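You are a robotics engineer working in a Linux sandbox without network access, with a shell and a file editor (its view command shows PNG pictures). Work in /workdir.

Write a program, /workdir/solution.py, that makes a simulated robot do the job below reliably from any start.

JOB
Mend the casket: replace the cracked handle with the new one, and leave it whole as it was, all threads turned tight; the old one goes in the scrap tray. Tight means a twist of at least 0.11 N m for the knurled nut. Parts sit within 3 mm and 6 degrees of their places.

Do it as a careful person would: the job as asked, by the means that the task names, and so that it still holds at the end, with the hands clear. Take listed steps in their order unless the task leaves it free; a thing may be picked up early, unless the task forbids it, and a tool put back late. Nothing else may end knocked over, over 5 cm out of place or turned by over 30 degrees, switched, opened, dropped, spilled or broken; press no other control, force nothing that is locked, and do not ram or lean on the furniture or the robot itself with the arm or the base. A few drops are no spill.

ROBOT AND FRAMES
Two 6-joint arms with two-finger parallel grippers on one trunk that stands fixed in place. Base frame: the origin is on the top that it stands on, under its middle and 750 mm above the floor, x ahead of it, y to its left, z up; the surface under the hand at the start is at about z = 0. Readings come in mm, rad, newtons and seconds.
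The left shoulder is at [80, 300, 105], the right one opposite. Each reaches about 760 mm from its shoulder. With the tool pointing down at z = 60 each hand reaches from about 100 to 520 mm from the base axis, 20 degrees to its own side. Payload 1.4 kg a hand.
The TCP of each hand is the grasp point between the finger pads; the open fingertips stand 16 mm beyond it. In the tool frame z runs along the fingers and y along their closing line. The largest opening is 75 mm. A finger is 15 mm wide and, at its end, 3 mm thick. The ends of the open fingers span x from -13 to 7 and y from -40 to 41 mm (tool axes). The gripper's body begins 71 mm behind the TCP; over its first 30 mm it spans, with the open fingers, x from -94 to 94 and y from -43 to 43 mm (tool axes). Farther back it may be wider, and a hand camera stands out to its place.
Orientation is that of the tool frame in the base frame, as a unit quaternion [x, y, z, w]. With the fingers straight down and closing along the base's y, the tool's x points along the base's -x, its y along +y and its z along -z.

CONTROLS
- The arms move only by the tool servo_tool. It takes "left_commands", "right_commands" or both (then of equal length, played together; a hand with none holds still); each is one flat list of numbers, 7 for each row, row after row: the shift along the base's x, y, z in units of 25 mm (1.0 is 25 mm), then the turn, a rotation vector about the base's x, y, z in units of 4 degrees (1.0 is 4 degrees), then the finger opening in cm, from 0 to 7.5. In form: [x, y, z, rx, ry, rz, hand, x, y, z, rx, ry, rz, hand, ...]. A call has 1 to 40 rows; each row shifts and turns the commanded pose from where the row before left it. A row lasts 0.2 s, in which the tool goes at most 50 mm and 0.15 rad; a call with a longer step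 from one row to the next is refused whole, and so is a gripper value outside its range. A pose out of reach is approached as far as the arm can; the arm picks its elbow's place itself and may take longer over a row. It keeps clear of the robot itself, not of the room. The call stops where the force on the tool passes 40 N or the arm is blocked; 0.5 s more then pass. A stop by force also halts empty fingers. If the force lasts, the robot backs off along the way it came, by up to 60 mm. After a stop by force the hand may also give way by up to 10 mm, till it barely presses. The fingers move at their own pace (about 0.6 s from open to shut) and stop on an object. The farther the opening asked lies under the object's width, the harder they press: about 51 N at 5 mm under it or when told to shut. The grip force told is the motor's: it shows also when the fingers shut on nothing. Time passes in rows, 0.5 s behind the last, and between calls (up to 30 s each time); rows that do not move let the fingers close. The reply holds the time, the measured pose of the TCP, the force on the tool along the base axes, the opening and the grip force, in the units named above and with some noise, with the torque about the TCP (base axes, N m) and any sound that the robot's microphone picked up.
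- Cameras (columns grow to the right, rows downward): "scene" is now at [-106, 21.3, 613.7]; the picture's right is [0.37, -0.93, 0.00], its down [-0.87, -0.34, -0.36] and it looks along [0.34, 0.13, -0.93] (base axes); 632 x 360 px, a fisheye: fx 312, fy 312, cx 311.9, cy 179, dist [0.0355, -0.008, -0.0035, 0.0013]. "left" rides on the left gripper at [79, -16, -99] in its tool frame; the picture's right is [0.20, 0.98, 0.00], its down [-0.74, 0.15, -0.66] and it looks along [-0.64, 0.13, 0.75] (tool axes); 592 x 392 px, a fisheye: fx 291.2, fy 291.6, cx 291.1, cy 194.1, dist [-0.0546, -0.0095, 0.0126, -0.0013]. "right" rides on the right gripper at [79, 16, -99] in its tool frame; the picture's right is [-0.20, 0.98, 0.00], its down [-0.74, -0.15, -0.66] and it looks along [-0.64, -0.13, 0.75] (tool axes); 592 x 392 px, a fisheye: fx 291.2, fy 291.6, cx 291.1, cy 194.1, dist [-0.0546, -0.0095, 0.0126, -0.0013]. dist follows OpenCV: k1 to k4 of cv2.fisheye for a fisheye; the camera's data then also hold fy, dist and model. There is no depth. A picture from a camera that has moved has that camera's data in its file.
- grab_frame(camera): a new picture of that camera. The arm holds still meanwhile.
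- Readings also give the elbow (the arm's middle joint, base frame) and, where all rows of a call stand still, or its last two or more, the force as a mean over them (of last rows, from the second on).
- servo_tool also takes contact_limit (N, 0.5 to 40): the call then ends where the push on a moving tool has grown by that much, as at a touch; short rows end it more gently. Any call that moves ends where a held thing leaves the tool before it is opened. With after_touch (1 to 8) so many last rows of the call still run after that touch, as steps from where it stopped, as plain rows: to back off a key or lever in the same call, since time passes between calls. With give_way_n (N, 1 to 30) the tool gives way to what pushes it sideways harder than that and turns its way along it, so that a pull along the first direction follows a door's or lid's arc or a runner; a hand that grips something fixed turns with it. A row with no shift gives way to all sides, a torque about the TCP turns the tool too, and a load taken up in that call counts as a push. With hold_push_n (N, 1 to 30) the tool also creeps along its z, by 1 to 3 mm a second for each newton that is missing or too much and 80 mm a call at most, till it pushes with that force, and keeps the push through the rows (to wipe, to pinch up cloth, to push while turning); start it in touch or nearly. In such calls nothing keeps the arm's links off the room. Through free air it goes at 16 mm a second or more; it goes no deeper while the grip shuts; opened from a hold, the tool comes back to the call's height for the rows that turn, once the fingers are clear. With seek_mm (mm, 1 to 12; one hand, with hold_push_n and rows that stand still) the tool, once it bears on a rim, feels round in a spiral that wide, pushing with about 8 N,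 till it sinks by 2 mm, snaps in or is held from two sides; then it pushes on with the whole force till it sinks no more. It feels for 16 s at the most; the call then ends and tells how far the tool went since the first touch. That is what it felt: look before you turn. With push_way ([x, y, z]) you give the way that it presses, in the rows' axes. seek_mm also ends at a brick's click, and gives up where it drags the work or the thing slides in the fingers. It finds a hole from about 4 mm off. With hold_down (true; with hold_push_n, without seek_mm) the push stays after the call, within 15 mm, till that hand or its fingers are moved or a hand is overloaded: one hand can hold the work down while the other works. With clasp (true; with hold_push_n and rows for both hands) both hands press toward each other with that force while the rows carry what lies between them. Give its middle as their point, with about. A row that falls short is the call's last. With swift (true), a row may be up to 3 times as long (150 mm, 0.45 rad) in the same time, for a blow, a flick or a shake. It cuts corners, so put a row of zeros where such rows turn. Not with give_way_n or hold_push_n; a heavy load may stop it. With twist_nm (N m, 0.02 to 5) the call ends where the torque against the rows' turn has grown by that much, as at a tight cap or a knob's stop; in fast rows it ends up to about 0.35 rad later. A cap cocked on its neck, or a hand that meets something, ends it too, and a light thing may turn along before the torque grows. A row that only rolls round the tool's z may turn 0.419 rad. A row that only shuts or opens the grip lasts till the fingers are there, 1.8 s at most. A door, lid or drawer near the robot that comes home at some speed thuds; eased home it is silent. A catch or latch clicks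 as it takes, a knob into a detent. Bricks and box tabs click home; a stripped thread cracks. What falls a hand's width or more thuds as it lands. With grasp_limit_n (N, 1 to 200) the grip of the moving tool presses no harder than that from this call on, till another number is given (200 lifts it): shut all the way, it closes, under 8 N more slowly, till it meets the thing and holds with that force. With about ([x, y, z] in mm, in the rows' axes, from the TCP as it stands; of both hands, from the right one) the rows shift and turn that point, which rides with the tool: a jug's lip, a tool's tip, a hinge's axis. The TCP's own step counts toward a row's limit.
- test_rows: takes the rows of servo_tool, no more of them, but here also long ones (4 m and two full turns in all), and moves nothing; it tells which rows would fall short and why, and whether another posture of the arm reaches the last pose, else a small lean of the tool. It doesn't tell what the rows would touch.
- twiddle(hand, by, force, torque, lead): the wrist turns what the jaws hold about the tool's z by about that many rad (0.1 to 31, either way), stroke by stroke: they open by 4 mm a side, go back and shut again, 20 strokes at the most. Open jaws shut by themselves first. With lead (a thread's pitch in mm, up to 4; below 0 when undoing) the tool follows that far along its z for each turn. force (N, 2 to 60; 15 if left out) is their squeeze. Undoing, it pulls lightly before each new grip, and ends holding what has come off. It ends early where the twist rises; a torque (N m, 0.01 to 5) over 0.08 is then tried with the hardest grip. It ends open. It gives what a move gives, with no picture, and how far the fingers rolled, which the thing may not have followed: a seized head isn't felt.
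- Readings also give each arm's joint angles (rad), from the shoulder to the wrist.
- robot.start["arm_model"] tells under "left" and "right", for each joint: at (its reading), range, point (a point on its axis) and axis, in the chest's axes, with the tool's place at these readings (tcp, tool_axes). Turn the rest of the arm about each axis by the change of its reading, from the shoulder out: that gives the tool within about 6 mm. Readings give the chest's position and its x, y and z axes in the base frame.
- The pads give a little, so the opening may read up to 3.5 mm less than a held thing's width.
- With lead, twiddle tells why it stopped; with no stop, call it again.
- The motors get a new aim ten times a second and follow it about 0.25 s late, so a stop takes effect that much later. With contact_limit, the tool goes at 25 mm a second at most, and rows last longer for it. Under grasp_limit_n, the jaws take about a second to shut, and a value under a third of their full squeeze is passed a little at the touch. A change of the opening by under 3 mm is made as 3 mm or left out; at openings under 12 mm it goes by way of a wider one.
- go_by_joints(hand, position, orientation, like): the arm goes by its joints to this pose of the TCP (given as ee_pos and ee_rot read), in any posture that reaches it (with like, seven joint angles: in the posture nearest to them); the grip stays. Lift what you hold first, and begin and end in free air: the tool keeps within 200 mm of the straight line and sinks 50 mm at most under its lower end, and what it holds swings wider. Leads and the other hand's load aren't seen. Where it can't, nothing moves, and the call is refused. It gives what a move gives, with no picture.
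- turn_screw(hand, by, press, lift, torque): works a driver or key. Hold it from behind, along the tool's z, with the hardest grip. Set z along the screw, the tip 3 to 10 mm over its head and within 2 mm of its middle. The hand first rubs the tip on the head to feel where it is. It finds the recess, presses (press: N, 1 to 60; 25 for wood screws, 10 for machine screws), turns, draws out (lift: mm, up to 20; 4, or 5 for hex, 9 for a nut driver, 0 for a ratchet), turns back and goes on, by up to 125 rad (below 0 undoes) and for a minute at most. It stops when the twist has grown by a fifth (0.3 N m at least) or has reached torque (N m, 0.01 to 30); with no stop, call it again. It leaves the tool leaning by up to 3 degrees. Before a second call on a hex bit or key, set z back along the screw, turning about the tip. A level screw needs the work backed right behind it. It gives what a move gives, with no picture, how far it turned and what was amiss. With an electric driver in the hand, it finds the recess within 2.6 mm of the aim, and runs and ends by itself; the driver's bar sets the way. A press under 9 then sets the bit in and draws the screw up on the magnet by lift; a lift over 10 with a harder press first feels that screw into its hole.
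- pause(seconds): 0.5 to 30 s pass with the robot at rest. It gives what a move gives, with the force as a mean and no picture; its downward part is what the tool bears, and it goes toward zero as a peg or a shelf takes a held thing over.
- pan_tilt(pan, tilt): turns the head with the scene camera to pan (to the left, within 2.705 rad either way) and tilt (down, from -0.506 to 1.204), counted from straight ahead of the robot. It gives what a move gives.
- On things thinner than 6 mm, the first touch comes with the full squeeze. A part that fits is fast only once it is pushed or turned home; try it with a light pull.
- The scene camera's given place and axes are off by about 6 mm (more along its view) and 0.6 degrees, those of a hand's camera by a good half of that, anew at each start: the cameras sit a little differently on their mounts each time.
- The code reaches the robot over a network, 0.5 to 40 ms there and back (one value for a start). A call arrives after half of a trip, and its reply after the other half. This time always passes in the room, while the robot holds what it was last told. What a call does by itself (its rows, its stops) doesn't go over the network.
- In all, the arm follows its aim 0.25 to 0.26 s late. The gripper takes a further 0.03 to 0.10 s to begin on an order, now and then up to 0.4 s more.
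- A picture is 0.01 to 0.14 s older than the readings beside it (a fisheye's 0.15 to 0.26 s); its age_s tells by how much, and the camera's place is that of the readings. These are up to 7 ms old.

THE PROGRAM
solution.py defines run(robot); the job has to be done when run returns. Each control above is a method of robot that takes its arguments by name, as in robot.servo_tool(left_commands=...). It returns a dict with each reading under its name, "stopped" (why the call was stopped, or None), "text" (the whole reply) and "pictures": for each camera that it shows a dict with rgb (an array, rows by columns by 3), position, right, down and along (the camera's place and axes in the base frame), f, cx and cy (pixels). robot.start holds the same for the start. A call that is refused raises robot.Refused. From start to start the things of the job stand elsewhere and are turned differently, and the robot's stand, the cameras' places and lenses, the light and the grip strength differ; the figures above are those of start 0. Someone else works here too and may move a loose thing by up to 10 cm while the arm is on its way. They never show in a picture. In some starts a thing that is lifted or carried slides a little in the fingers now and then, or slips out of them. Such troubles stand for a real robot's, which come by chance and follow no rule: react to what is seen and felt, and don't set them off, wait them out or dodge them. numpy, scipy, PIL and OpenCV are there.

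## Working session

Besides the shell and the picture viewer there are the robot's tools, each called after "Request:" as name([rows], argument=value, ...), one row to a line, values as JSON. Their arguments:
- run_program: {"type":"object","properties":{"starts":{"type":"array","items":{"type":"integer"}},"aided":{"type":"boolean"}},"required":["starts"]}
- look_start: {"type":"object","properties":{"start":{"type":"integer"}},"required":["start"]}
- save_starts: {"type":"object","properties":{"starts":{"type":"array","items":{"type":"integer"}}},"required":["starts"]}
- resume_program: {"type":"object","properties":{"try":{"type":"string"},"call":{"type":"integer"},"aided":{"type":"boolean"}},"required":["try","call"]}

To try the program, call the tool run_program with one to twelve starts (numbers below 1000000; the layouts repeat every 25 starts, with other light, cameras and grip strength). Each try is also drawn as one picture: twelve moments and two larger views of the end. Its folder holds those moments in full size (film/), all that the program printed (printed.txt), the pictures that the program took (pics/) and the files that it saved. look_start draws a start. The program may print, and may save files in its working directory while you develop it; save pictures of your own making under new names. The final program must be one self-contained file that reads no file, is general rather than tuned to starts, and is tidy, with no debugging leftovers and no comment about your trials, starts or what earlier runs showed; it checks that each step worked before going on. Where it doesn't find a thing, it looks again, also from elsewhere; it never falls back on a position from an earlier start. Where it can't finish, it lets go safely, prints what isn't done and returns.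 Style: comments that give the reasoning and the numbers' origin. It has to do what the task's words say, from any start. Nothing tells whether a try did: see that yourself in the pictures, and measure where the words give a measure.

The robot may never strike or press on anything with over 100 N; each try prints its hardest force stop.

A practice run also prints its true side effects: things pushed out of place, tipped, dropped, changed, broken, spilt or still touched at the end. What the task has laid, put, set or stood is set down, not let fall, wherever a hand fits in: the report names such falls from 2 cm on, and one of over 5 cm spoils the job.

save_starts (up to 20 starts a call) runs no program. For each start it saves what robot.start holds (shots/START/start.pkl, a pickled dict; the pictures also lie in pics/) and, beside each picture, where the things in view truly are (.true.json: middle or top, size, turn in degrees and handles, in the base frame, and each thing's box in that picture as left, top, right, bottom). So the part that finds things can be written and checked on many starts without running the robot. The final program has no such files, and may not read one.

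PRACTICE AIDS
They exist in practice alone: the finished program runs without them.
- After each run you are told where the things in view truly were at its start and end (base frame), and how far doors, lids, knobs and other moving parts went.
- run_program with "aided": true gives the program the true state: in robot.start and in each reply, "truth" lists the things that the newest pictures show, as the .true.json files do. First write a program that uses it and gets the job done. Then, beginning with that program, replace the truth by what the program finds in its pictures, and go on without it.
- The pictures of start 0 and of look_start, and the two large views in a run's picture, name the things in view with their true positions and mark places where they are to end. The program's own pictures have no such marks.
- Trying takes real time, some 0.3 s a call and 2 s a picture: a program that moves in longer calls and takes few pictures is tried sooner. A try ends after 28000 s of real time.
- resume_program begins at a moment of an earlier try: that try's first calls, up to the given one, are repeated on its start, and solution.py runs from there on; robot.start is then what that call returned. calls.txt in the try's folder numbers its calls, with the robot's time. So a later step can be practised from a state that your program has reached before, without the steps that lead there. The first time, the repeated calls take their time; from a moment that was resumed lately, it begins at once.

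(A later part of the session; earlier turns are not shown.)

```bash
cd /workdir && cat src/b_arm.py
```

```text
# ---------------------------------------------------------------- the arms

class Arm:
    """One arm, steered joint by joint through the poses that servo_tool takes.

    A joint rests anywhere within a friction band round its aim, so the aim is put ahead of the wanted
    angle by that band. The true angles are the read ones plus offsets that the pictures tell.
    A pose is (x, y, z, yaw, lean, tilt): the pinch point, and the angles of tool_axes.
    """

    BAND = np.array([6, 18, 17, 12, 12, 16]) * 1e-3   # rad: how far each joint typically lags behind a slow aim
    JOINTS = [0, 1, 3, 4, 5, 6]                     # the third of the seven listed joints is a dummy
    DITHER = np.array([35, -30, 26, -22, 19, -16, 13, -10, 0]) * 1e-3   # from well over the band down to nothing

    def __init__(self, robot, side):
        self.robot, self.side = robot, side
        start = robot.start
        model = start["arm_model"][side]
        chest, axes = np.array(start["chest position"]), np.array(start["chest axes"]).T
        self.zero = np.array(model["at"])[self.JOINTS]
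        self.low, self.high = np.array(model["range"])[self.JOINTS].T
        self.points = np.array(model["point"])[self.JOINTS] @ axes.T + chest
        self.hinges = np.array(model["axis"])[self.JOINTS] @ axes.T
        self.hinges /= np.linalg.norm(self.hinges, axis=1)[:, None]
        self.zero_pos = axes @ model["tcp"] + chest
        self.zero_axes = Rotation.from_matrix(axes @ np.array(model["tool_axes"]).T).as_matrix()
        self.offsets = np.zeros(6)
        self.band = np.array([-self.BAND, self.BAND])   # going down and up; they change with the posture
        self.drift = np.zeros(3)
        self.eye = None
        self.read(start)
        self.aim = self.q.copy()
        self.astray = False
        self.opening = 75.0

    def forward(self, q, ahead=0.0):
        """The point that far ahead of the TCP, the tool's axes and the Jacobian at these joint angles."""
        turn, shift = np.eye(3), np.zeros(3)
        hinges, points = [], []
        for hinge, point, angle in zip(self.hinges, self.points, q - self.zero):
            hinges.append(turn @ hinge)
            points.append(turn @ point + shift)
            step = spin(hinge, angle)
            shift = shift + turn @ (point - step @ point)
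            turn = turn @ step
        axes = turn @ self.zero_axes
        pos = turn @ self.zero_pos + shift + ahead * axes[:, 2]
        hinges = np.array(hinges)
        return pos, axes, np.vstack([np.cross(hinges, pos - points).T, hinges.T])

    def bearing(self, point):
        """The direction in which a point lies from the arm's foot."""
        return np.arctan2(point[1] - self.points[0, 1], point[0] - self.points[0, 0])

    def angles(self, pose, near=None):
        """The joint readings at which the tool truly has this pose, or None."""
        if near is None:
            bearing = self.bearing(pose)
            near = np.r_[-bearing, self.zero[1:5], pose[3] - bearing]
        q, axes = near + self.offsets, tool_axes(*pose[3:])
        scale = np.array([1, 1, 1, 200, 200, 200])   # a turn counts like a shift at 200 mm
        for _ in range(20):
            p, a, jac = self.forward(q, PINCH)
            error = np.r_[pose[:3] - p, rotvec(axes @ a.T)] * scale
            if np.linalg.norm(error) < 0.02:
                return q - self.offsets
            jac = jac * scale[:, None]
            step = np.linalg.solve(jac.T @ jac + 4 * np.eye(6), jac.T @ error)
            q += step * min(1, 0.5 / np.abs(step).max())
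        return None

    def room(self, pose):
        """How far the nearest joint is from its end in this pose (rad); below zero if out of reach."""
        q = self.angles(np.array(pose, float))
        return -1.0 if q is None else min((q - self.low).min(), (self.high - q).min())

    def read(self, reply):
        """Takes in a reply. The angles come rounded to 0.1 degrees, so the finer TCP reading refines them."""
        self.reply = reply
        q = np.array(reply[self.side + "_joint angles"])[self.JOINTS]
        pos, axes, jac = self.forward(q)
        turn = Rotation.from_quat(reply[self.side + "_ee_rot"]).as_matrix() @ axes.T
        weight = np.r_[[1 / 0.1] * 3, [1 / 6e-4] * 9]
        error = np.r_[reply[self.side + "_ee_pos"] - pos, rotvec(turn), np.zeros(6)]
        system = np.vstack([jac, np.eye(6)])
        self.q = q + np.linalg.lstsq(system * weight[:, None], error * weight, rcond=None)[0]
        self.width = reply[self.side + "_gripper_width"]
        self.force = np.array(reply[self.side + "_ft_force"])
        self.moment = np.array(reply[self.side + "_moment"])

    def frame(self):
        """Where the pinch point truly is and how the tool is turned, as far as is known."""
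        return self.forward(self.q + self.offsets, PINCH)[:2]

    def pose(self):
        point, axes = self.frame()
        yaw, pitch, tilt = Rotation.from_matrix(axes @ np.diag([-1.0, 1.0, -1.0])).as_euler("ZYX")
        return np.r_[point, self.bearing(point) + wrap(yaw - self.bearing(point)), -pitch, tilt]

    def rows(self, aims):
        pos, axes, _ = self.forward(self.aim)
        rows = []
        for aim in aims:
            p, a, _ = self.forward(aim)
            rows += [*(p - pos) / 25, *np.degrees(rotvec(a @ axes.T)) / 4, self.opening / 10]
            pos, axes = p, a
        return {self.side + "_commands": [float(v) for v in rows]}

    def send(self, aims, opening=None, **options):
        """Plays joint aims as rows. The first row after a lag may be long, hence swift."""
        self.opening = self.opening if opening is None else opening
        for k in range(0, len(aims), 40):
            reply = self.robot.servo_tool(**self.rows(aims[k:k + 40]), swift=True, **options)
            self.read(reply)
            self.aim = np.array(aims[:k + 40][-1])
            if reply["stopped"] or "out of reach" in reply["text"]:
                self.aim, self.astray = self.q.copy(), True
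                raise Trouble(f"the {self.side} arm was stopped: {reply['stopped'] or 'out of reach'}")

    def anchor(self):
        """After a stop nothing tells where the robot's aim lies, so in free air it is given a pose outright."""
        if self.astray:
            self.aim = self.q.copy()
            pos, axes, _ = self.forward(self.aim)
            self.read(self.robot.go_by_joints(hand=self.side, position=pos.tolist(),
                                              orientation=Rotation.from_matrix(axes).as_quat().tolist(),
                                              like=self.reply[self.side + "_joint angles"]))
            self.astray = False

    def clear(self, pose):
        """Whether the robot lets the arm have this pose and its aim lead it, without meeting its own body."""
        q = self.angles(pose)
        aims = [q + 0.045 * np.array([0, 1, elbow, wrist, 0, 0]) for elbow in (-1, 1) for wrist in (-1, 1)]
        return "short" not in self.robot.test_rows(**self.rows(aims))["text"]

    def path(self, start, end, step, turn):
        """Joint angles along the straight way between two poses, eased in and out."""
        size = max(np.linalg.norm(end[:3] - start[:3]) / step, np.linalg.norm(end[3:] - start[3:]) / turn)
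        count = int(np.ceil(size + min(size, 1)))
        speed = np.minimum(np.minimum(np.arange(1, count + 1), np.arange(count, 0, -1)), 2.0)
        path, q = [], None
        for t in np.cumsum(speed) / speed.sum():
            q = self.angles(start + t * (end - start), q)
            if q is None:
                raise Trouble(f"the {self.side} arm has no way to {np.round(end[:3])}")
            path.append(np.clip(q, self.low + 0.03, self.high - 0.03))
        return path

    def lead(self, path):
        """The aims that drag the joints along a path of angles."""
        aims, at, lead = [], self.q.copy(), np.clip(self.aim - self.q, *self.band)
        for q in path:
            moves = np.abs(q - at) > 1.2e-3
            lead = np.where(moves, np.where(q < at, *self.band), lead)
            at = np.where(moves, q, at)
            aims.append(at + lead)
        # The wrist follows 0.1 s (half a row) later than the big joints, so it is sent that much earlier,
        # but not in the row before it starts: there the fingers may still have to open or shut.
        aims, steps = np.array(aims), np.diff([self.q, *path, path[-1]], axis=0)
        aims[:, 3:] += 0.48 * steps[1:, 3:] * steps[:-1].any(1)[:, None]
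        return aims

    def follow(self, path, opening=None):
        """Goes along a path in free air, and learns from how the joints end how wide their bands are here."""
        way = path[-1] - [self.q, *path][max(len(path) - 3, 0)]
        way[5] = 0   # the roll is still creeping when a call ends
        self.send(self.lead(path), opening)
        for band, sign in zip(self.band, (-1, 1)):
            lag = sign * np.clip(sign * (self.aim - self.q), 0.003, 0.04)
            band += 0.5 * (lag - band) * (sign * way > 0.012)

    def move(self, *poses, opening=None, step=36.0, turn=0.11):
        """Goes through the poses on straight ways, by at most step mm and turn rad a row."""
        path, start = [], self.pose()
        for pose in np.array(poses, float):
            path += self.path(start, pose, step, turn)
            start = pose
        if path:
            self.follow(path, opening)

    def grip(self, opening, force=200):
        """Opens or shuts the fingers where they are."""
        self.send([self.aim], opening, grasp_limit_n=force)

    def settle(self, pose, within=2.5, height=1.2, tries=3):
        """Edges all joints on until the tool is roughly at the pose; the shoulder alone mends the height."""
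        for _ in range(tries):
            p, a, jac = self.forward(self.q + self.offsets, PINCH)
            error, turn = pose[:3] - p, rotvec(tool_axes(*pose[3:]) @ a.T)
            if np.linalg.norm(turn) < 0.016 and np.linalg.norm(error[:2]) < within:
                break
            step = np.linalg.solve(jac, np.r_[error, turn])
            step /= max(1, np.abs(step).max() / 0.05)
            lead, band = self.aim - self.q, np.where(step < 0, *self.band)
            ahead = band * np.clip(lead / band, 0.9, 2.0)   # a joint that has stuck is pushed harder
            self.send([self.q + np.where(np.abs(step) > 1.5e-3, step + ahead, np.clip(lead, *0.7 * self.band))] * 2)
        for _ in range(3):
            high = self.frame()[0][2] - pose[2]
            if abs(high) > height:
                self.sink(high)

    def slack(self):
        """The aims at which no joint is about to move."""
        return self.q + self.band.mean(0)

    def nudge(self, point, shift, turn=0.0):
        """Shifts a point that rides with the tool sideways, and turns it about the vertical, by the wrist alone.

        Pushed slowly, a joint sticks and then jumps by up to 3 mm at the fingertips. Shaken ever more gently
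        it comes to rest within 0.3 mm of the aim, but for a steady drift that is learnt here.
        """
        pinch, _, jac = self.forward(self.q + self.offsets, PINCH)
        moves = jac[:3, 3:] + np.cross(jac[3:, 3:].T, point - pinch).T
        system = np.vstack([moves[:2], STUD_X * jac[5, 3:]])
        goal = self.q[3:] + np.linalg.solve(system, [*shift[:2], STUD_X * turn])
        for _ in range(3):
            self.send([np.r_[self.slack()[:3], goal - self.drift + swing] for swing in self.DITHER])
            miss = self.q[3:] - goal
            self.drift = np.clip(self.drift + 0.7 * miss, -0.008, 0.008)
            if np.linalg.norm(system @ miss) < 0.35:
                return

    def descent(self, point):
        """How a point that rides with the tool moves for each radian that the shoulder lowers the arm."""
        pinch, _, jac = self.forward(self.q + self.offsets, PINCH)
        return jac[:3, 1] + np.cross(jac[3:, 1], point - pinch)

    def sink(self, depth, point=None):
        """Lowers the pinch point or another (below 0: lifts it) by the shoulder alone; gives how far it went.

        The shoulder is about level with the lid, so this way is nearly vertical, while the other joints stay
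        held by their friction. At 80 N m a radian, whatever is met gets a push of 4 to 7 N.
        """
        pinch, axes = self.frame()
        point = pinch if point is None else point
        rider, lever = axes.T @ (point - pinch), -self.descent(point)[2]
        sign, band = np.sign(depth), abs(self.band[int(depth > 0), 1])
        most = 1.3 * band + 0.012   # a joint at rest sticks a third harder
        aims = np.tile(self.slack(), (int(abs(depth) / 2) + 2, 1))
        aims[:, 1] = self.q[1] + sign * band + np.linspace(0, depth / lever, len(aims))
        for _ in range(4):
            self.send(aims)
            pinch, axes = self.frame()
            went, lag = (point - pinch - axes @ rider)[2], sign * (self.aim[1] - self.q[1])
            note("sink", round(depth, 1), round(went, 1), "lag", round(lag * 1e3), "band", round(band * 1e3))
            if sign * (depth - went) < 0.8 or lag > most - 0.002:
                break
            aims = aims[-1:]
            aims[0, 1] = self.q[1] + sign * min(lag + 0.006, most)
        return went

    def look(self):
        """A picture from the hand's camera, placed by the joint angles. The wrist needs a moment to come to rest."""
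        self.read(self.robot.pause(seconds=0.5))
        view = View(self.robot.grab_frame(camera=self.side)["pictures"][self.side])
        self.mount(view, self.offsets)
        self.mask(view)
        return view

    def mount(self, view, offsets):
        pos, axes, _ = self.forward(self.q + offsets)
        view.pos, view.axes = pos + axes @ self.eye[0], axes @ self.eye[1]

    def fingers(self, opening):
        """Points all over each finger, from the pinch point in the tool's axes."""
        corners = FINGER + [0, opening / 2, -PINCH]
        cloud = corners[:, None, None] + np.linspace(0, 1, 6)[:, None] * (corners - corners[:, None])[:, :, None]
        return [cloud.reshape(-1, 3) * [1, sign, 1] for sign in (-1, 1)]

    def mask(self, view):
        """Marks what the fingers and, from row 300 on, the palm hide."""
        point, axes = self.frame()
        for finger in self.fingers(self.width):
            hull = cv2.convexHull(view.pixels(finger @ axes.T + point).round().astype(np.int32))
            cv2.fillConvexPoly(view.clear, hull, 0)
        view.clear[300:] = 0
        view.clear = cv2.erode(view.clear, np.ones((5, 5)))
```

```bash
cd /workdir && cat src/c_vis.py
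```

```text
# ---------------------------------------------------------------- the hand's camera and the fingers

# Corners of a finger's outline in the tool frame (x, distance out from the pad, z), triangulated from
# pictures at several openings, and the edges between them: (from, to, which finger, samples).
FINGER = np.array([[-52.99, 2.45, -38.0], [-6.61, -0.41, 13.59], [5.53, 0.49, 16.41], [6.16, 3.01, 13.5],
                   [6.36, 7.5, -12.37], [6.35, 22.92, -49.31], [6.6, 25.97, -61.4], [-45.0, 24.33, -62.7],
                   [4.26, 25.04, -68.0]])
FINGER_EDGES = [(0, 1, -1, 20), (1, 2, -1, 2), (2, 3, -1, 1), (3, 4, -1, 8), (4, 5, -1, 14), (5, 6, -1, 2),
                (6, 7, -1, 8), (8, 5, 1, 6), (5, 4, 1, 12), (4, 3, 1, 8), (3, 2, 1, 1), (2, 1, 1, 3), (1, 0, 1, 14)]


def find_eye(view, side, reply):
    """The camera's place and axes in the tool frame, from the outline of the open fingers; None if unsure."""
    mirror = 1 if side == "left" else -1
    tool = Rotation.from_quat(reply[side + "_ee_rot"]).as_matrix()
    view.pos, view.axes = tool.T @ (view.pos - reply[side + "_ee_pos"]), tool.T @ view.axes
    half = [0, reply[side + "_gripper_width"] / 2, 0]
    points, tangents = [], []
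    for a, b, finger, count in FINGER_EDGES:
        flip = [1, finger * mirror, 1]
        for t in np.arange(1, count + 1) / (count + 1):
            points.append((FINGER[a] + t * (FINGER[b] - FINGER[a]) + half) * flip)
            tangents.append((FINGER[b] - FINGER[a]) * flip * mirror)
    points, tangents = np.array(points), np.array(tangents)
    dark = -cv2.GaussianBlur(view.rgb.mean(2), (0, 0), 0.7)

    def outline(x):
        """The fingers as the camera would see them if it were shifted by x[:3] and turned by x[3:]."""
        return (points - x[:3] - view.pos) @ turned(x[3:]) + view.pos, tangents

    # The mount is off by up to about 10 mm: first try a grid of shifts for dark fingers on a lighter ground.
    along = view.pixels(points + 0.01 * tangents) - view.pixels(points)
    normal = along[:, ::-1] * [-1, 1] / np.linalg.norm(along, axis=1)[:, None]
    shifts = np.mgrid[-12:13:1.5, -8:9:1.0, -12:13:1.5].reshape(3, -1).T
    edge = view.pixels(points - shifts[:, None])
    contrast = np.clip(sample(dark, edge - 2 * normal) - sample(dark, edge + 2 * normal), -15, 15).sum(1)
    x, on, _ = fit_outline(view, dark, outline, np.r_[shifts[contrast.argmax()], 0, 0, 0],
                           [3.5, 2.5, 3.5, 0.004, 0.004, 0.004], (5, 3, 2.5), 6)
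    return (view.pos + x[:3], turned(x[3:]) @ view.axes) if on.mean() > 0.55 else None


# ---------------------------------------------------------------- the lid's stitches

def stitches(view):
    """Pixels on thin cream lines, their normals, and whether there is green to both sides."""
    smooth = cv2.GaussianBlur(np.log(view.rgb @ np.float32([0.7, 0.3, 0]) + 20), (0, 0), 1.0)
    gy, gx = np.gradient(smooth)
    xx, yy = cv2.Sobel(smooth, -1, 2, 0, ksize=1), cv2.Sobel(smooth, -1, 0, 2, ksize=1)
    xy = np.gradient(gx, axis=0)
    curve = (xx + yy) / 2 - np.hypot((xx - yy) / 2, xy)
    angle = 0.5 * np.arctan2(2 * xy, xx - yy) + np.pi / 2
    normal = np.dstack([np.cos(angle), np.sin(angle)])
    shift = normal * (-(gx * normal[..., 0] + gy * normal[..., 1]) / np.minimum(curve, -1e-6))[..., None]
    crest = (curve < -0.025) & (np.abs(shift).max(2) < 0.55)
    pixels, normal = np.argwhere(crest)[:, ::-1] + shift[crest], normal[crest]
    colours = cv2.GaussianBlur(view.rgb, (0, 0), 0.7)
    sides = pixels + np.array([-3.2, 3.2])[:, None, None] * normal
    # Thread adds much red, less green and little blue; the gleam on the lid's edge adds all three alike.
    r, g, b = (sample(colours, pixels) - sample(colours, sides).mean(0)).T
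    cream = (r > 8) & (g > 0.35 * r) & (b < 0.78 * r)
    green = sample(view.share("green"), sides).min(0) > 0.3
    return pixels[cream], normal[cream], green[cream]


class Tracker:
    """Kalman filter for the casket's frame (x, y, yaw) and both arms' joint offsets, fed by the lid's seam."""

    def __init__(self, arms):
        self.arms = arms
        self.state = np.zeros(15)
        self.cov = np.diag([1, 1, 1] + [0.025] * 12) ** 2   # the hands are off by "2 to 6 degrees" in all
        self.last = {arm: arm.q for arm in arms}

    @property
    def casket(self):
        return self.state[:3]

    def guess(self, casket):
        """Forgets where the casket was, in favour of a rough new place."""
        self.state[:3] = casket
        self.cov[:3], self.cov[:, :3] = 0, 0
        self.cov[:3, :3] = np.diag([15, 15, 0.1]) ** 2

    def update(self, arm, view):
        """Takes in a picture; False if it doesn't show the lid about where it should be."""
        first = 3 + 6 * self.arms.index(arm)
        part = np.r_[:3, first:first + 6]
        seam = stitches(view)
        for pushed in (0.3, 3, 25):   # mm: the casket is light and creeps, or may have been moved
            cov = self.cov.copy()
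            cov[:3, :3] += np.diag([pushed, pushed, pushed / 150]) ** 2
            # Sag changes the offsets a little with posture for good, and play by some 2.5 mrad for the moment.
            cov[part[3:], part[3:]] += (3e-4 + 0.002 * np.linalg.norm(arm.q - self.last[arm])) ** 2
            mean, prior = self.state[part], cov[np.ix_(part, part)] + np.diag([0] * 3 + [0.0025] * 6) ** 2
            x, post, fits = self.fit(arm, view, seam, mean, prior)
            if fits:
                gain = cov[:, part] @ np.linalg.inv(prior)
                self.state = self.state + gain @ (x - mean)
                self.cov = cov + gain @ (post - prior) @ gain.T
                self.last[arm], arm.offsets = arm.q, x[3:]
                break
        arm.mount(view, arm.offsets)
        return fits

    def fit(self, arm, view, seam, mean, prior):
        """The casket's frame and the arm's offsets that lay the stitches on the seam, and whether they do."""
        pixels, normal, green = seam
        rays = view.rays(pixels[:, None] + [[0, 0], [1, 0], [0, 1]])

        def on_lid(x, rays):
            arm.mount(view, x[3:])
            return local(x, view.hit(rays, LID))

        x = mean.copy()
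        if np.trace(prior[:2, :2]) > 100:   # a coarse search first, so that the fit starts on the right lines
            arm.mount(view, x[3:])
            image = np.zeros(view.light.shape, np.float32)
            image[tuple(np.clip(pixels[green].round().astype(int), 0, np.array(image.shape[::-1]) - 1).T[::-1])] = 1
            image = cv2.GaussianBlur(cv2.dilate(image, np.ones((7, 7))), (0, 0), 2)
            x[:3], _ = search(view, image, rectangle(*STITCH[:2], LID, 6)[0], np.zeros((0, 3)), x, 44,
                              x[2] + np.arange(-0.15, 0.16, 0.03), 2.0)
        for gate, scale in ((14, 4), (8, 2), (4, 1), (2, 0.5), (1.2, 0.5)):   # pixels
            d = box_distance(on_lid(x, rays), *STITCH)
            slope = d[:, 1:] - d[:, :1]
            size = np.linalg.norm(slope, axis=1) + 1e-9   # mm for each pixel
            keep = (np.abs(d[:, 0]) < gate * size) & (np.abs((slope * normal).sum(1)) > 0.8 * size) & (size < 3)
            keep &= green | (gate < 5)
            x, post = robust_fit(lambda x: box_distance(on_lid(x, rays[keep, 0]), *STITCH) / size[keep],
                                 mean, prior, x, scale)
        # A right fit has 300 to 800 pixels on the seam, few left over, and surprises by a chi square under 20.
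        strays = green & (np.abs(d[:, 0]) > 2 * size) & (d[:, 0] < 4)
        surprise = (x - mean) @ np.linalg.solve(prior, x - mean)
        self.quality = keep.sum(), strays.sum(), surprise, np.sqrt(prior[0, 0])
        return x, post, keep.sum() > 200 and strays.sum() < 0.2 * keep.sum() and surprise < 30


# ---------------------------------------------------------------- the handles, the tray and the casket from afar

# Middle line of a handle's bow: distance from its middle, height, half width, half thickness.
BOW = np.array([[0, 28, 9, 7], [15, 27, 9, 7], [30, 23.5, 9, 6.5], [40, 19, 9, 6], [48, 13, 9, 5], [61, 3, 9, 2.5]])
TRAY = (112.5, 40.0, 26.0)    # half length, half width and height


def bow(x):
    return [np.interp(np.abs(x), BOW[:, 0], column) for column in BOW[:, 1:].T]


def spot(view, thing, centre, span, level=0.0):
    """Looks for a thing within span of centre; gives its frame, good to some 10 mm, or None."""
    if thing == "casket":
        colour, need = "green", 0.45
        inside = np.vstack([rectangle(104, 52, LID, 20)[0], rectangle(70, 30, LID, 25)[0]])
        outside = np.vstack([rectangle(122, 70, z, 25)[0] for z in (0, LID)])
    elif thing == "tray":
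        colour, need = "red", 0.35
        inside = np.vstack([rectangle(106, 34, TRAY[2], 15)[0], rectangle(80, 10, TRAY[2], 25)[0]])
        outside = np.vstack([rectangle(120, 48, z, 20)[0] for z in (0, TRAY[2])])
    else:
        colour, need = ("tan" if thing == "new handle" else "brown"), 0.5
        x = np.r_[-90.0:91:7.5, -90, 90]
        line = np.c_[x, 0 * x, np.round(bow(x)[0] / 6) * 6 + level]
        inside = np.vstack([line + [0, y, 0] for y in (-4, 4)])
        beyond = [[x, y, level + 6] for x in (-108, -101, 101, 108) for y in (-6, -2, 2, 6)]
        outside = np.vstack([line + [0, y, 0] for y in (-21, 21)] + [beyond])
    image = (view.share(colour) - 0.35) * view.clear   # what is hidden speaks neither for a place nor against it
    frame, score = search(view, image, inside, outside, np.array(centre, float), span, np.radians(np.arange(0, 180, 4)))
    spot.score = score
    return frame if score > need else None


def handle_outline(view, origin, axes):
    """What the camera sees of a handle's edges: the ends' top faces, the holes and the bow's flanks."""
    end = polyline([(63, -12), (94, -12), (94, 12), (63, 12)], TAB, 2.5)
    hole, round_it = circle(3.9, TAB, 16, STUD_X)
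    points, tangents = join(end, (hole, -round_it))
    points, tangents = join((points, tangents), (points * [-1, -1, 1], tangents * [-1, -1, 1]))
    x = np.arange(-36.0, 37, 4)
    z, width, depth = bow(x)
    middle = np.c_[x, 0 * x, z]
    along = np.gradient(middle, axis=0)
    across = np.cross(along, middle - (view.pos - origin) @ axes)
    oval = np.c_[depth, width, depth]
    flank = across * oval ** 2 / np.linalg.norm(across * oval, axis=1)[:, None]
    points, tangents = join((points, tangents), (middle + flank, -along), (middle - flank, along))
    return points @ axes.T + origin, tangents @ axes.T


def fit_handle(view, origin, axes, spread, reaches):
    """The new handle's pose near (origin, axes), and the share of its visible outline that was found."""
    def pose(x):
        return origin + axes @ x[:3], axes @ turned(x[3:])

    # Red less blue is about 120 on the tan leather and near 0 on the bench and the lid alike.
    image = cv2.GaussianBlur(view.rgb[..., 0] - view.rgb[..., 2], (0, 0), 0.6)
    x, on, shown = fit_outline(view, image, lambda x: handle_outline(view, *pose(x)), np.zeros(6), spread, reaches, 5)
    return *pose(x), on.sum() / max(shown.sum(), 70)


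def fit_tray(view, frame):
    """The tray's frame near a first guess, and the shares of its sides and of its better end that were found."""
    rim, along = rectangle(*TRAY, 4)
    side, end = np.abs(rim[:, 0]) < TRAY[0] - 8, np.abs(rim[:, 1]) < TRAY[1] - 8
    # Where the camera sees a wall from outside, the red ends at that wall's foot.
    outward = np.cross(along, UP)
    rim[((local(frame, view.pos) - rim) * outward).sum(1) > 0, 2] = 0
    x, on, shown = fit_outline(view, view.share("red"), lambda x: (place(x, rim) + x[3] * UP, along @ spin(UP, x[2]).T),
                               np.r_[frame, 0], [8, 8, 0.05, 1], (20, 10, 5, 3), 0.05)
    ends = [(on & end)[rim[:, 0] * sign > 0].sum() / max((shown & end)[rim[:, 0] * sign > 0].sum(), 10) for sign in (-1, 1)]
    return x[:3], on[side].sum() / max(shown[side].sum(), 40), max(ends)


def measure(view, thing, centre):
    """The frame and level of the tray or the new handle, which lies within 130 mm of centre; None if unsure."""
    frame = spot(view, thing, centre, 130)
    if frame is None:
        return None
    fits = []
    for shift in (0, -12, 12, -24, 24):   # the search is least sure lengthwise
        start = np.r_[place(frame, [shift, 0, 0])[:2], frame[2]]
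        if thing == "tray":
            found, *shares = fit_tray(view, start)
            fits.append((min(shares), *found, 0.0))
        else:
            origin, axes, share = fit_handle(view, np.r_[start[:2], 0], spin(UP, start[2]),
                                             [5, 5, 2.5, 0.01, 0.01, 0.05], (12, 6, 3))
            fits.append((share, *origin[:2], np.arctan2(axes[1, 0], axes[0, 0]), origin[2]))
    share, *found = max(fits)
    note("measure", thing, round(spot.score, 2), round(share, 2), np.array(found))
    return np.array(found) if share > 0.65 else None


# ---------------------------------------------------------------- the nuts and collars

def find_discs(view, disc, guess, span, need=0.27):
    """Looks for nuts or for collars that lie level at the height of guess, within span of it.

    Their tops mirror whatever is above, so brass or not is all that is asked of their colour: they are even rings
    that end in an edge outward and inward. From close by they score over 0.35 and other things under 0.25.
    Gives the middles of their undersides, the best first.
    """
    cell, rim = 0.5, 30
    half = int(span / cell)
    grid = np.mgrid[-half - rim:half + rim + 1, -half - rim:half + rim + 1, :1][..., 0].transpose(1, 2, 0) * cell
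    pixels = view.pixels(grid + guess + disc.height * UP)
    colours = cv2.GaussianBlur(np.log(sample(view.rgb, pixels) + 20), (0, 0), 0.6)
    clear, brass = sample(view.clear, pixels), sample(view.share("brass"), pixels)

    def at(image, radius, angle):
        i, j = (rim + round(radius * f(angle) / cell) for f in (np.cos, np.sin))
        return image[i:i + 2 * half + 1, j:j + 2 * half + 1]

    def differ(a, b):
        return np.tanh(np.linalg.norm(a - b, axis=2) / 0.3)

    score, angles = 0, (np.arange(32) + 0.5) * np.pi / 16
    for radius, outward in ((disc.face, 0.75), (disc.bore, -0.75)):
        for angle in angles:
            beyond, edge, within = (at(colours, radius + k * outward, angle) for k in (1, -1, -3))
            score += at(clear, radius + outward, angle) * (differ(beyond, edge) - differ(edge, within)) / 64
    suits = (np.mean([at(brass, 8, angle) for angle in angles], 0) > 0.5) == (disc.kind == "nut")
    tops = suits & (score > need) & (score == cv2.dilate(score, np.ones((41, 41))))
    find_discs.score = np.sort(score[tops])[::-1][:5] if tops.any() else score.max()
    steps, places = np.arange(-1, 2) * cell, []
    for i, j in sorted(np.argwhere(tops[1:-1, 1:-1]) + 1, key=lambda ij: -score[tuple(ij)]):
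        fine = peak(np.array([score[i - 1:i + 2, j], score[i, j - 1:j + 2]]), steps)[0]
        places.append(guess + np.r_[(np.array([i, j]) - half) * cell + fine, 0])
    return places
```

```bash
cd /workdir && sed -n 1,380p src/d_job.py
```

```text
# ---------------------------------------------------------------- the job

PITCH = 1.0       # mm a turn, right-handed
THREAD = 6.0      # turns from a nut's seat to where it rests loose on the stud's tip
HOVER = 112.0     # the fingertips then clear a handle on the lid by 10 mm
BOW_GRIP = 24.0   # a handle is pinched this far above its underside
TURN = 2 * np.pi


class Disc:
    """A nut or a collar. Its places are those of the middle of its underside, in the casket's frame."""

    def __init__(self, kind, stud):
        self.kind = kind
        # Height; width as the fingers read it; radii at which the flat of its top ends; height of the pinch.
        self.height, self.width, self.face, self.bore, self.pinch = {
            "nut": (13.0, 24.0, 11.2, 4.2, 8.0), "collar": (8.0, 25.7, 12.0, 4.6, 6.5)}[kind]
        self.seat = np.array([stud * STUD_X, 0, LID + TAB + (8 if kind == "nut" else 0)])
        # It waits on the lid, beside the handle: a short, low way, and the seam tells exactly where it is.
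        self.shelf = np.array([stud * 50.0, 38 if kind == "nut" else -38, LID])
        self.at = self.seat.copy()

    def on_stud(self):
        return np.linalg.norm(self.at[:2] - self.seat[:2]) < 3 and self.at[2] > LID + 3


class Job:
    def __init__(self, robot):
        self.robot = robot
        self.arms = [Arm(robot, side) for side in ("left", "right")]
        self.tracker = Tracker(self.arms)
        self.tuned = set()   # the arms whose joint offsets are known
        self.things = {}     # frames of the tray and the new handle
        self.nuts, self.collars = ([Disc(kind, stud) for stud in (1, -1)] for kind in ("nut", "collar"))
        self.held = None     # origin and axes of what is in the fingers, from the pinch point in the tool's axes
        self.rest = None     # a pose at which that could be laid down
        self.view = None     # the last picture of the lid
        self.trail = np.zeros(3)

    # ------------------------------------------------------------ getting about

    def lid(self, point):
        return place(self.tracker.casket, point)

    def leaning(self, pose, arm=None):
        """The pose, with the fingers leaning away from the arm's foot by as much as the wrist needs."""
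        arm, pose = arm or self.arm, np.array(pose, float)
        out = arm.bearing(pose) - pose[3]
        for extra in np.arange(0, 0.8, 0.05):
            leaning = pose + np.r_[0, 0, 0, 0, np.cos(out), np.sin(out)] * extra
            if arm.room(leaning) > 0.06:
                return leaning
        raise Trouble(f"{np.round(pose[:3])} is out of the {arm.side} arm's reach")

    def aloft(self, pose, height):
        """The pose raised to a height; within 165 mm of the arm's foot the wrist would have no room up there."""
        foot = self.arm.points[0, :2]
        radius = np.linalg.norm(pose[:2] - foot)
        return self.leaning(np.r_[foot + (pose[:2] - foot) * max(165 / radius, 1), height, pose[3:]])

    def rise(self, height=HOVER):
        pose = self.arm.pose()
        if pose[2] < height - 6:
            self.arm.move(self.leaning(pose + [0, 0, min(height - pose[2], 30), 0, 0, 0]), self.aloft(pose, height), step=15)

    def travel(self, pose, opening=None, height=HOVER):
        """Goes up, across and down to a pose."""
        self.rise(height)
        above = [self.aloft(pose, height)] if pose[2] < height - 6 else []
        self.arm.move(*above, self.leaning(pose), opening=opening)

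    def park(self, arm):
        """Takes a hand out to its own side, clear of the work and of the head's view."""
        pose, side = arm.pose(), np.sign(arm.points[0, 1])
        away = np.r_[arm.points[0, :2] + [230, 110 * side], 170, 0.45 * side, 0.2, 0]
        if np.linalg.norm(away[:3] - pose[:3]) > 25:
            arm.move(self.leaning(np.r_[pose[:2], max(pose[2], 135), pose[3:]], arm), away)

    def use(self, arm):
        """Changes hands. A hand new to the work first sees the lid from two sides, which tells its offsets."""
        if arm is not self.arm:
            self.park(self.arm)
            self.arm = arm
        if arm not in self.tuned:
            for turn in (0.5, -0.5):
                centre = self.lid([0, 0, 135])
                self.travel(np.r_[centre, arm.bearing(centre) + turn, 0, 0], 75)
                self.fix("first")
            self.tuned.add(arm)

    def use_nearer(self, point):
        """The left hand works, for the tray is on its side, unless the right one is needed for reach."""
        left, right = (np.linalg.norm(point[:2] - arm.points[0, :2]) for arm in self.arms)
        self.use(self.arms[int(left > max(right, 470))])

    def heights(self, points, but=None):
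        """How high the casket and what is on it stand under these points, with 2 mm to spare all round."""
        p = local(self.tracker.casket, points)
        z, width, depth = bow(p[:, 0])
        top = np.where(box_distance(p, 112, 60) < 2, LID, -10)
        top = np.where((np.abs(p[:, 1]) < width + 2) & (np.abs(p[:, 0]) < 62), LID + z + depth, top)
        top = np.where(np.hypot(np.abs(p[:, 0]) - STUD_X, p[:, 1]) < 5, STUD_TOP, top)
        for disc in self.nuts + self.collars:
            if disc is not but:
                near = np.linalg.norm(p[:, :2] - disc.at[:2], axis=1) < 15.5
                top = np.where(near, np.maximum(top, disc.at[2] + disc.height), top)
        return top

    def fouls(self, arm, pose, opening, but=None):
        """How deep the fingers or the gripper's body would stand in the casket or in what is on it."""
        body = np.mgrid[-94:95:47, -43:44:43, -82:-81].reshape(3, -1).T
        points = np.vstack([*arm.fingers(opening), body]) @ tool_axes(*pose[3:]).T + pose[:3]
        return max((self.heights(points, but) - points[:, 2]).max(), 0)

    # ------------------------------------------------------------ seeing

    def survey(self, thing):
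        """Looks for a thing with the head's camera, both hands out of the way."""
        for arm in self.arms:
            self.park(arm)
        for pan in (0.0, 0.6, -0.6):
            self.robot.pan_tilt(pan=pan, tilt=1.2)
            self.robot.pause(seconds=0.5)
            view = View(self.robot.grab_frame(camera="scene")["pictures"]["scene"])
            frames = {name: spot(view, name, (280, 110), (200, 360)) for name in ("casket", "tray", "new handle")}
            note("survey", frames)
            if frames[thing] is not None:
                self.things.update({name: frame for name, frame in frames.items() if frame is not None})
                return frames[thing]
        raise Trouble(f"the {thing} is nowhere to be seen")

    def fix(self, tag="", needed=True):
        """Takes a picture that tells where the hand is over the lid; beside the casket it may not show the lid."""
        self.view = self.arm.look()
        ok = self.tracker.update(self.arm, self.view)
        report(self, tag, ok)
        if needed and not ok:
            self.tuned.clear()
            raise Trouble("the casket is not where it was")

    def find_casket(self):
        known = self.tracker.casket.copy()
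        frame = self.survey("casket")
        for arm in self.arms:
            reply = self.robot.start
            for _ in range(3):
                if arm.eye is None:
                    arm.eye = find_eye(View(reply["pictures"][arm.side]), arm.side, reply)
                if arm.eye is None:   # the fingers may stand out better against another ground
                    arm.move(arm.pose() + [-30, 0, 0, 0.3, 0, 0], opening=75)
                    reply = {**self.robot.pause(seconds=0.5), **self.robot.grab_frame(camera=arm.side)}
            if arm.eye is None:
                raise Trouble(f"the {arm.side} hand's camera doesn't show its fingers")
        # Both ends of the casket look alike; they keep the names that they were first given.
        self.tracker.guess(np.r_[frame[:2], known[2] + wrap(2 * (frame[2] - known[2])) / 2])
        self.use_nearer(frame)
        for name in self.things:   # the head's camera errs alike for all things
            self.things[name] = self.things[name] + np.r_[self.tracker.casket[:2] - frame[:2], 0]

    def over(self, point, yaw, lean, opening=None, tilt=0.0):
        """Brings the fingers above a point of the casket's frame, checked by a picture."""
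        for _ in range(3):
            self.travel(np.r_[self.lid([*point[:2], HOVER]), yaw, lean, tilt], opening)
            self.fix("over", box_distance(point, *STITCH) < 10)
            if np.linalg.norm(self.arm.frame()[0][:2] - self.lid(point)[:2]) < 8:
                return

    def sightings(self, disc, guess, span, need=0.27):
        """The places near a guess at which the last picture shows a disc's like, but for those of the others."""
        def towards(place, height):
            ray = self.lid(place) + height * UP - self.view.pos
            return ray / np.linalg.norm(ray)

        others = [towards(other.at, other.height) for other in self.nuts + self.collars
                  if other is not disc and other.kind == disc.kind]
        places = [local(self.tracker.casket, point) for point in find_discs(self.view, disc, self.lid(guess), span, need)]
        note("sight", disc.kind, np.array(places[:4]).ravel(), find_discs.score)
        return [at for at in places if all(np.linalg.norm(towards(at, disc.height) - other) > 0.04 for other in others)]

    def sight(self, disc, guess, span):
        """Looks in the last picture for a disc near a place of the casket's frame, and notes where it is."""
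        for at in self.sightings(disc, guess, span):
            if guess[2] > LID + 3:
                # On its stud it can only be higher or lower: where the line of sight passes the stud.
                ray = at + disc.height * UP - local(self.tracker.casket, self.view.pos)
                at = at + ray * ((disc.seat - at)[:2] @ ray[:2]) / (ray[:2] @ ray[:2])
                note("on stud", at)
                if np.linalg.norm(at[:2] - disc.seat[:2]) > 2.5 or at[2] < disc.seat[2] - 3:
                    continue
            disc.at = at
            return True
        return False

    def guesses(self, disc):
        """Where a disc may be: where it was last, on its stud, and where pictures from all round show its like."""
        yield disc.at.copy()
        yield disc.seat + 4 * UP
        centre = self.lid([0, 0, 150])
        bearing = self.arm.bearing(centre)
        for ahead, aside, turn in ((-40, 0, 0), (20, 90, -0.6), (20, -90, 0.6), (90, 0, 0), (-100, 0, 0.5)):
            try:
                self.travel(np.r_[place((*centre[:2], bearing), [ahead, aside, 150]), bearing + turn, 0, 0], 75)
            except Trouble:
                continue
            self.fix("search", False)
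            on_lid = [at for at in self.sightings(disc, LID * UP, 115, 0.2) if box_distance(at, *STITCH) < 6]
            beside = [at for at in self.sightings(disc, 0 * UP, 230, 0.2) if 18 < box_distance(at, *STITCH) < 140]
            yield from on_lid[:2] + beside[:2]

    def locate(self, disc):
        """Finds a disc, and leaves the hand above it."""
        self.use_nearer(self.lid([0, 0, 0]))
        for guess in self.guesses(disc):
            if np.linalg.norm(self.lid(guess)[:2] - self.arm.points[0, :2]) < 540:
                self.over(guess, *self.stance(disc, [guess]), 38)
                if self.sight(disc, guess, 9):
                    return
        raise Trouble(f"a {disc.kind} is nowhere to be seen")

    # ------------------------------------------------------------ holding

    def stance(self, disc, places, yaws=(0, 0.3, -0.3, 0.6, -0.6, 0.9, -0.9, 1.3, -1.3)):
        """The yaw and the least lean with which a disc can be held at these places and lifted from them."""
        arm, points = self.arm, self.lid(places) + disc.pinch * UP
        best = (np.inf,)
        for lean in np.arange(0, 0.56, 0.07):
            for turn in yaws:
                yaw = arm.bearing(points.mean(0)) + turn
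                poses = [np.r_[point + 3 * lean * UP, yaw, lean, 0] for point in points]
                cost = 10 * lean + abs(turn)
                if cost < best[0] and min(arm.room(np.r_[pose[:2], z, pose[3:]]) for pose in poses for z in (pose[2], 102)) > 0.07:
                    cost += sum(self.fouls(arm, pose, 38, disc) for pose in poses if np.abs(pose[2] - 83) > 3)
                    best = min(best, (cost, yaw, lean))
        if len(best) == 1:
            raise Trouble(f"a {disc.kind} is out of reach")
        return best[1:]

    def reach_down(self, pose):
        self.arm.move(pose, step=8)
        self.arm.settle(pose, 2.0)

    def shut(self, width, force=200):
        """Closes the fingers on a thing that they should find this wide."""
        self.arm.grip(0, force)
        self.check_grip(width)

    def check_grip(self, width):
        if abs(self.arm.width - width) > 2.2:
            raise Trouble(f"the fingers are {self.arm.width:.0f} mm apart, not {width:.0f}")

    def hold(self, origin, axes=np.eye(3)):
        """Notes how a thing with this pose lies in the fingers."""
        point, tool = self.arm.frame()
        self.held = tool.T @ (origin - point), tool.T @ axes

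    def load(self):
        """The pose of the thing in the fingers."""
        point, tool = self.arm.frame()
        return point + tool @ self.held[0], tool @ self.held[1]

    def carrying(self, origin, turn=0.0):
        """The tool's pose that has the held thing level at origin, turned from how it is now by turn."""
        axes = self.load()[1]
        tool = spin(UP, np.arctan2(axes[1, 0], axes[0, 0]) + turn) @ self.held[1].T
        yaw, pitch, tilt = Rotation.from_matrix(tool @ np.diag([-1.0, 1.0, -1.0])).as_euler("ZYX")
        near = self.arm.pose()[3] + turn
        return np.r_[origin - tool @ self.held[0], near + wrap(yaw - near), -pitch, tilt]

    def touch_down(self):
        """Lowers the held thing until it goes no farther, and lets go."""
        for _ in range(6):
            went = self.arm.sink(3)
            note("touch", round(went, 1), self.arm.force)
            if went < 1.2:
                break
        self.release()

    def release(self):
        self.arm.send([self.arm.slack()], max(self.arm.width + 13, 36))
        self.held = self.rest = None

    def take(self, disc, yaw, lean):
        """Grips a disc that has just been seen, and sees how it lies in the fingers."""
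        point = self.lid(disc.at) + (disc.pinch + 3 * lean) * UP   # leaning fingers reach lower
        if abs(self.arm.pose()[3] - yaw) > 0.1:
            self.over(disc.at, yaw, lean, 38)
        self.reach_down(np.r_[point, yaw, lean, 0])
        self.shut(disc.width)
        self.fix("shut", disc.at[2] > LID - 3)
        if not self.sight(disc, disc.at, 5):
            raise Trouble(f"the {disc.kind} doesn't lie level in the fingers")
        self.hold(self.lid(disc.at))
        note("held", self.held[0])

    def lay(self, disc, turn=0.0):
        """Carries the held disc to its place beside the handle."""
        self.carry(disc, disc.shelf, turn)
        self.arm.move(self.carrying(self.lid(disc.shelf + 3 * UP)), step=8)
        self.fix("above")
        disc.at = np.r_[local(self.tracker.casket, self.load()[0])[:2], LID]
        self.touch_down()

    def shelve(self, disc):
        """Brings a loose disc that has just been found to its place beside the handle, unless it lies there."""
        if np.linalg.norm(disc.at - disc.shelf) > 9:
            self.take(disc, *self.stance(disc, [disc.at, disc.shelf]))
            self.lay(disc)
            return True
        return False

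    def carry(self, disc, target, turn=0.0):
        """Lifts the held disc just clear of all that is in its way and takes it above a place of the casket's frame."""
        start, end = self.load()[0], self.lid(target)
        way = (np.linspace(start, end, 30)[:, None] + circle(14, 0, 12)[0]).reshape(-1, 3)
        height = max(self.heights(way, disc).max(), STUD_TOP) + 6
        if start[2] < height - 2:
            self.arm.move(self.carrying(np.r_[start[:2], height]), step=6)
        self.rest, disc.at = self.carrying(self.lid(disc.shelf), turn), disc.shelf.copy()
        self.arm.move(self.carrying(np.r_[end[:2], height], turn), step=12)
        self.check_grip(disc.width)

    def thread(self, studs, ledge, check):
        """Lowers the held part past a ledge of the studs: their tips, or the tops of their shanks.

        A hole has 0.9 mm of play, and a part that bears on a ledge doesn't slide, for the wrist is softer than
        the friction. So it is lined up in the air, lowered with a light push, and lifted for another go if it
        stays up; later goes try a little to each side. check() renews how the part lies in the fingers.
        """
        arm, gap = self.arm, 1 + len(studs)
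        middle = np.array([np.mean(studs), 0, ledge + gap])

        def state():
            origin, axes = self.load()
            turn = wrap(2 * (self.tracker.casket[2] - np.arctan2(axes[1, 0], axes[0, 0]))) / 2 * (len(studs) - 1)
            return origin + np.outer(studs - middle[0], axes[:, 0]), turn

        for attempt, aside in enumerate([*np.zeros((2, 3)), *circle(0.55, 0, 5)[0][[0, 2, 4, 1, 3]], *circle(0.9, 0, 4)[0]]):
            if attempt == 0 or len(studs) > 1:
                pose = self.carrying(self.lid(middle + UP), state()[1])
                arm.move(pose, step=4)
                arm.settle(pose, 3.0, 1.5)
            for _ in range(6):
                self.fix("lining up")
                check()
                holes, turn = state()
                high, way = holes[:, 2].min() - middle[2], arm.descent(holes.mean(0))
                error = self.lid(middle + aside) - holes.mean(0) + (high + gap) * way / way[2]
                note("error", error, round(turn * STUD_X, 2), holes[:, 2], "drift", arm.drift * 1e3)
                if abs(high) > 1.3:
                    arm.sink(high, holes.mean(0))
                elif np.hypot(*error[:2]) + STUD_X * abs(turn) < 0.15 + 0.22 * len(studs):
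                    break
                arm.nudge(holes.mean(0), error, turn)
            holes = state()[0]
            nearest = min(holes, key=lambda hole: np.linalg.norm(hole - arm.points[1]))
            arm.sink(min(holes[:, 2].max(), nearest[2] + 2) - ledge + 3.0, nearest)
            self.fix("lowered")
            check()
            holes = state()[0]
            note("ledge", ledge, "attempt", attempt, local(self.tracker.casket, holes).ravel())
            if holes[:, 2].max() < ledge - 1.6:
                return
            arm.sink(holes[:, 2].max() - ledge - gap, holes.mean(0))
        raise Trouble("a part doesn't go onto its stud")

    def put_on(self, disc, yaw, lean):
        """Takes a disc from where it lies and lowers it over the tip of its stud."""
        def check():
            self.check_grip(disc.width)
            point = self.load()[0]
            found = find_discs(self.view, disc, point, 4)
            note("in hand", found and self.arm.frame()[1].T @ (found[0] - point), find_discs.score)
            if not found or np.linalg.norm(found[0] - point) > 1.5:
                raise Trouble(f"the {disc.kind} has slid in the fingers")

        self.take(disc, yaw, lean)
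        self.carry(disc, disc.seat)
        self.thread(disc.seat[:1], STUD_TOP, check)
        self.rest, disc.at = None, disc.seat + THREAD * PITCH * UP * (disc.kind == "nut")
```

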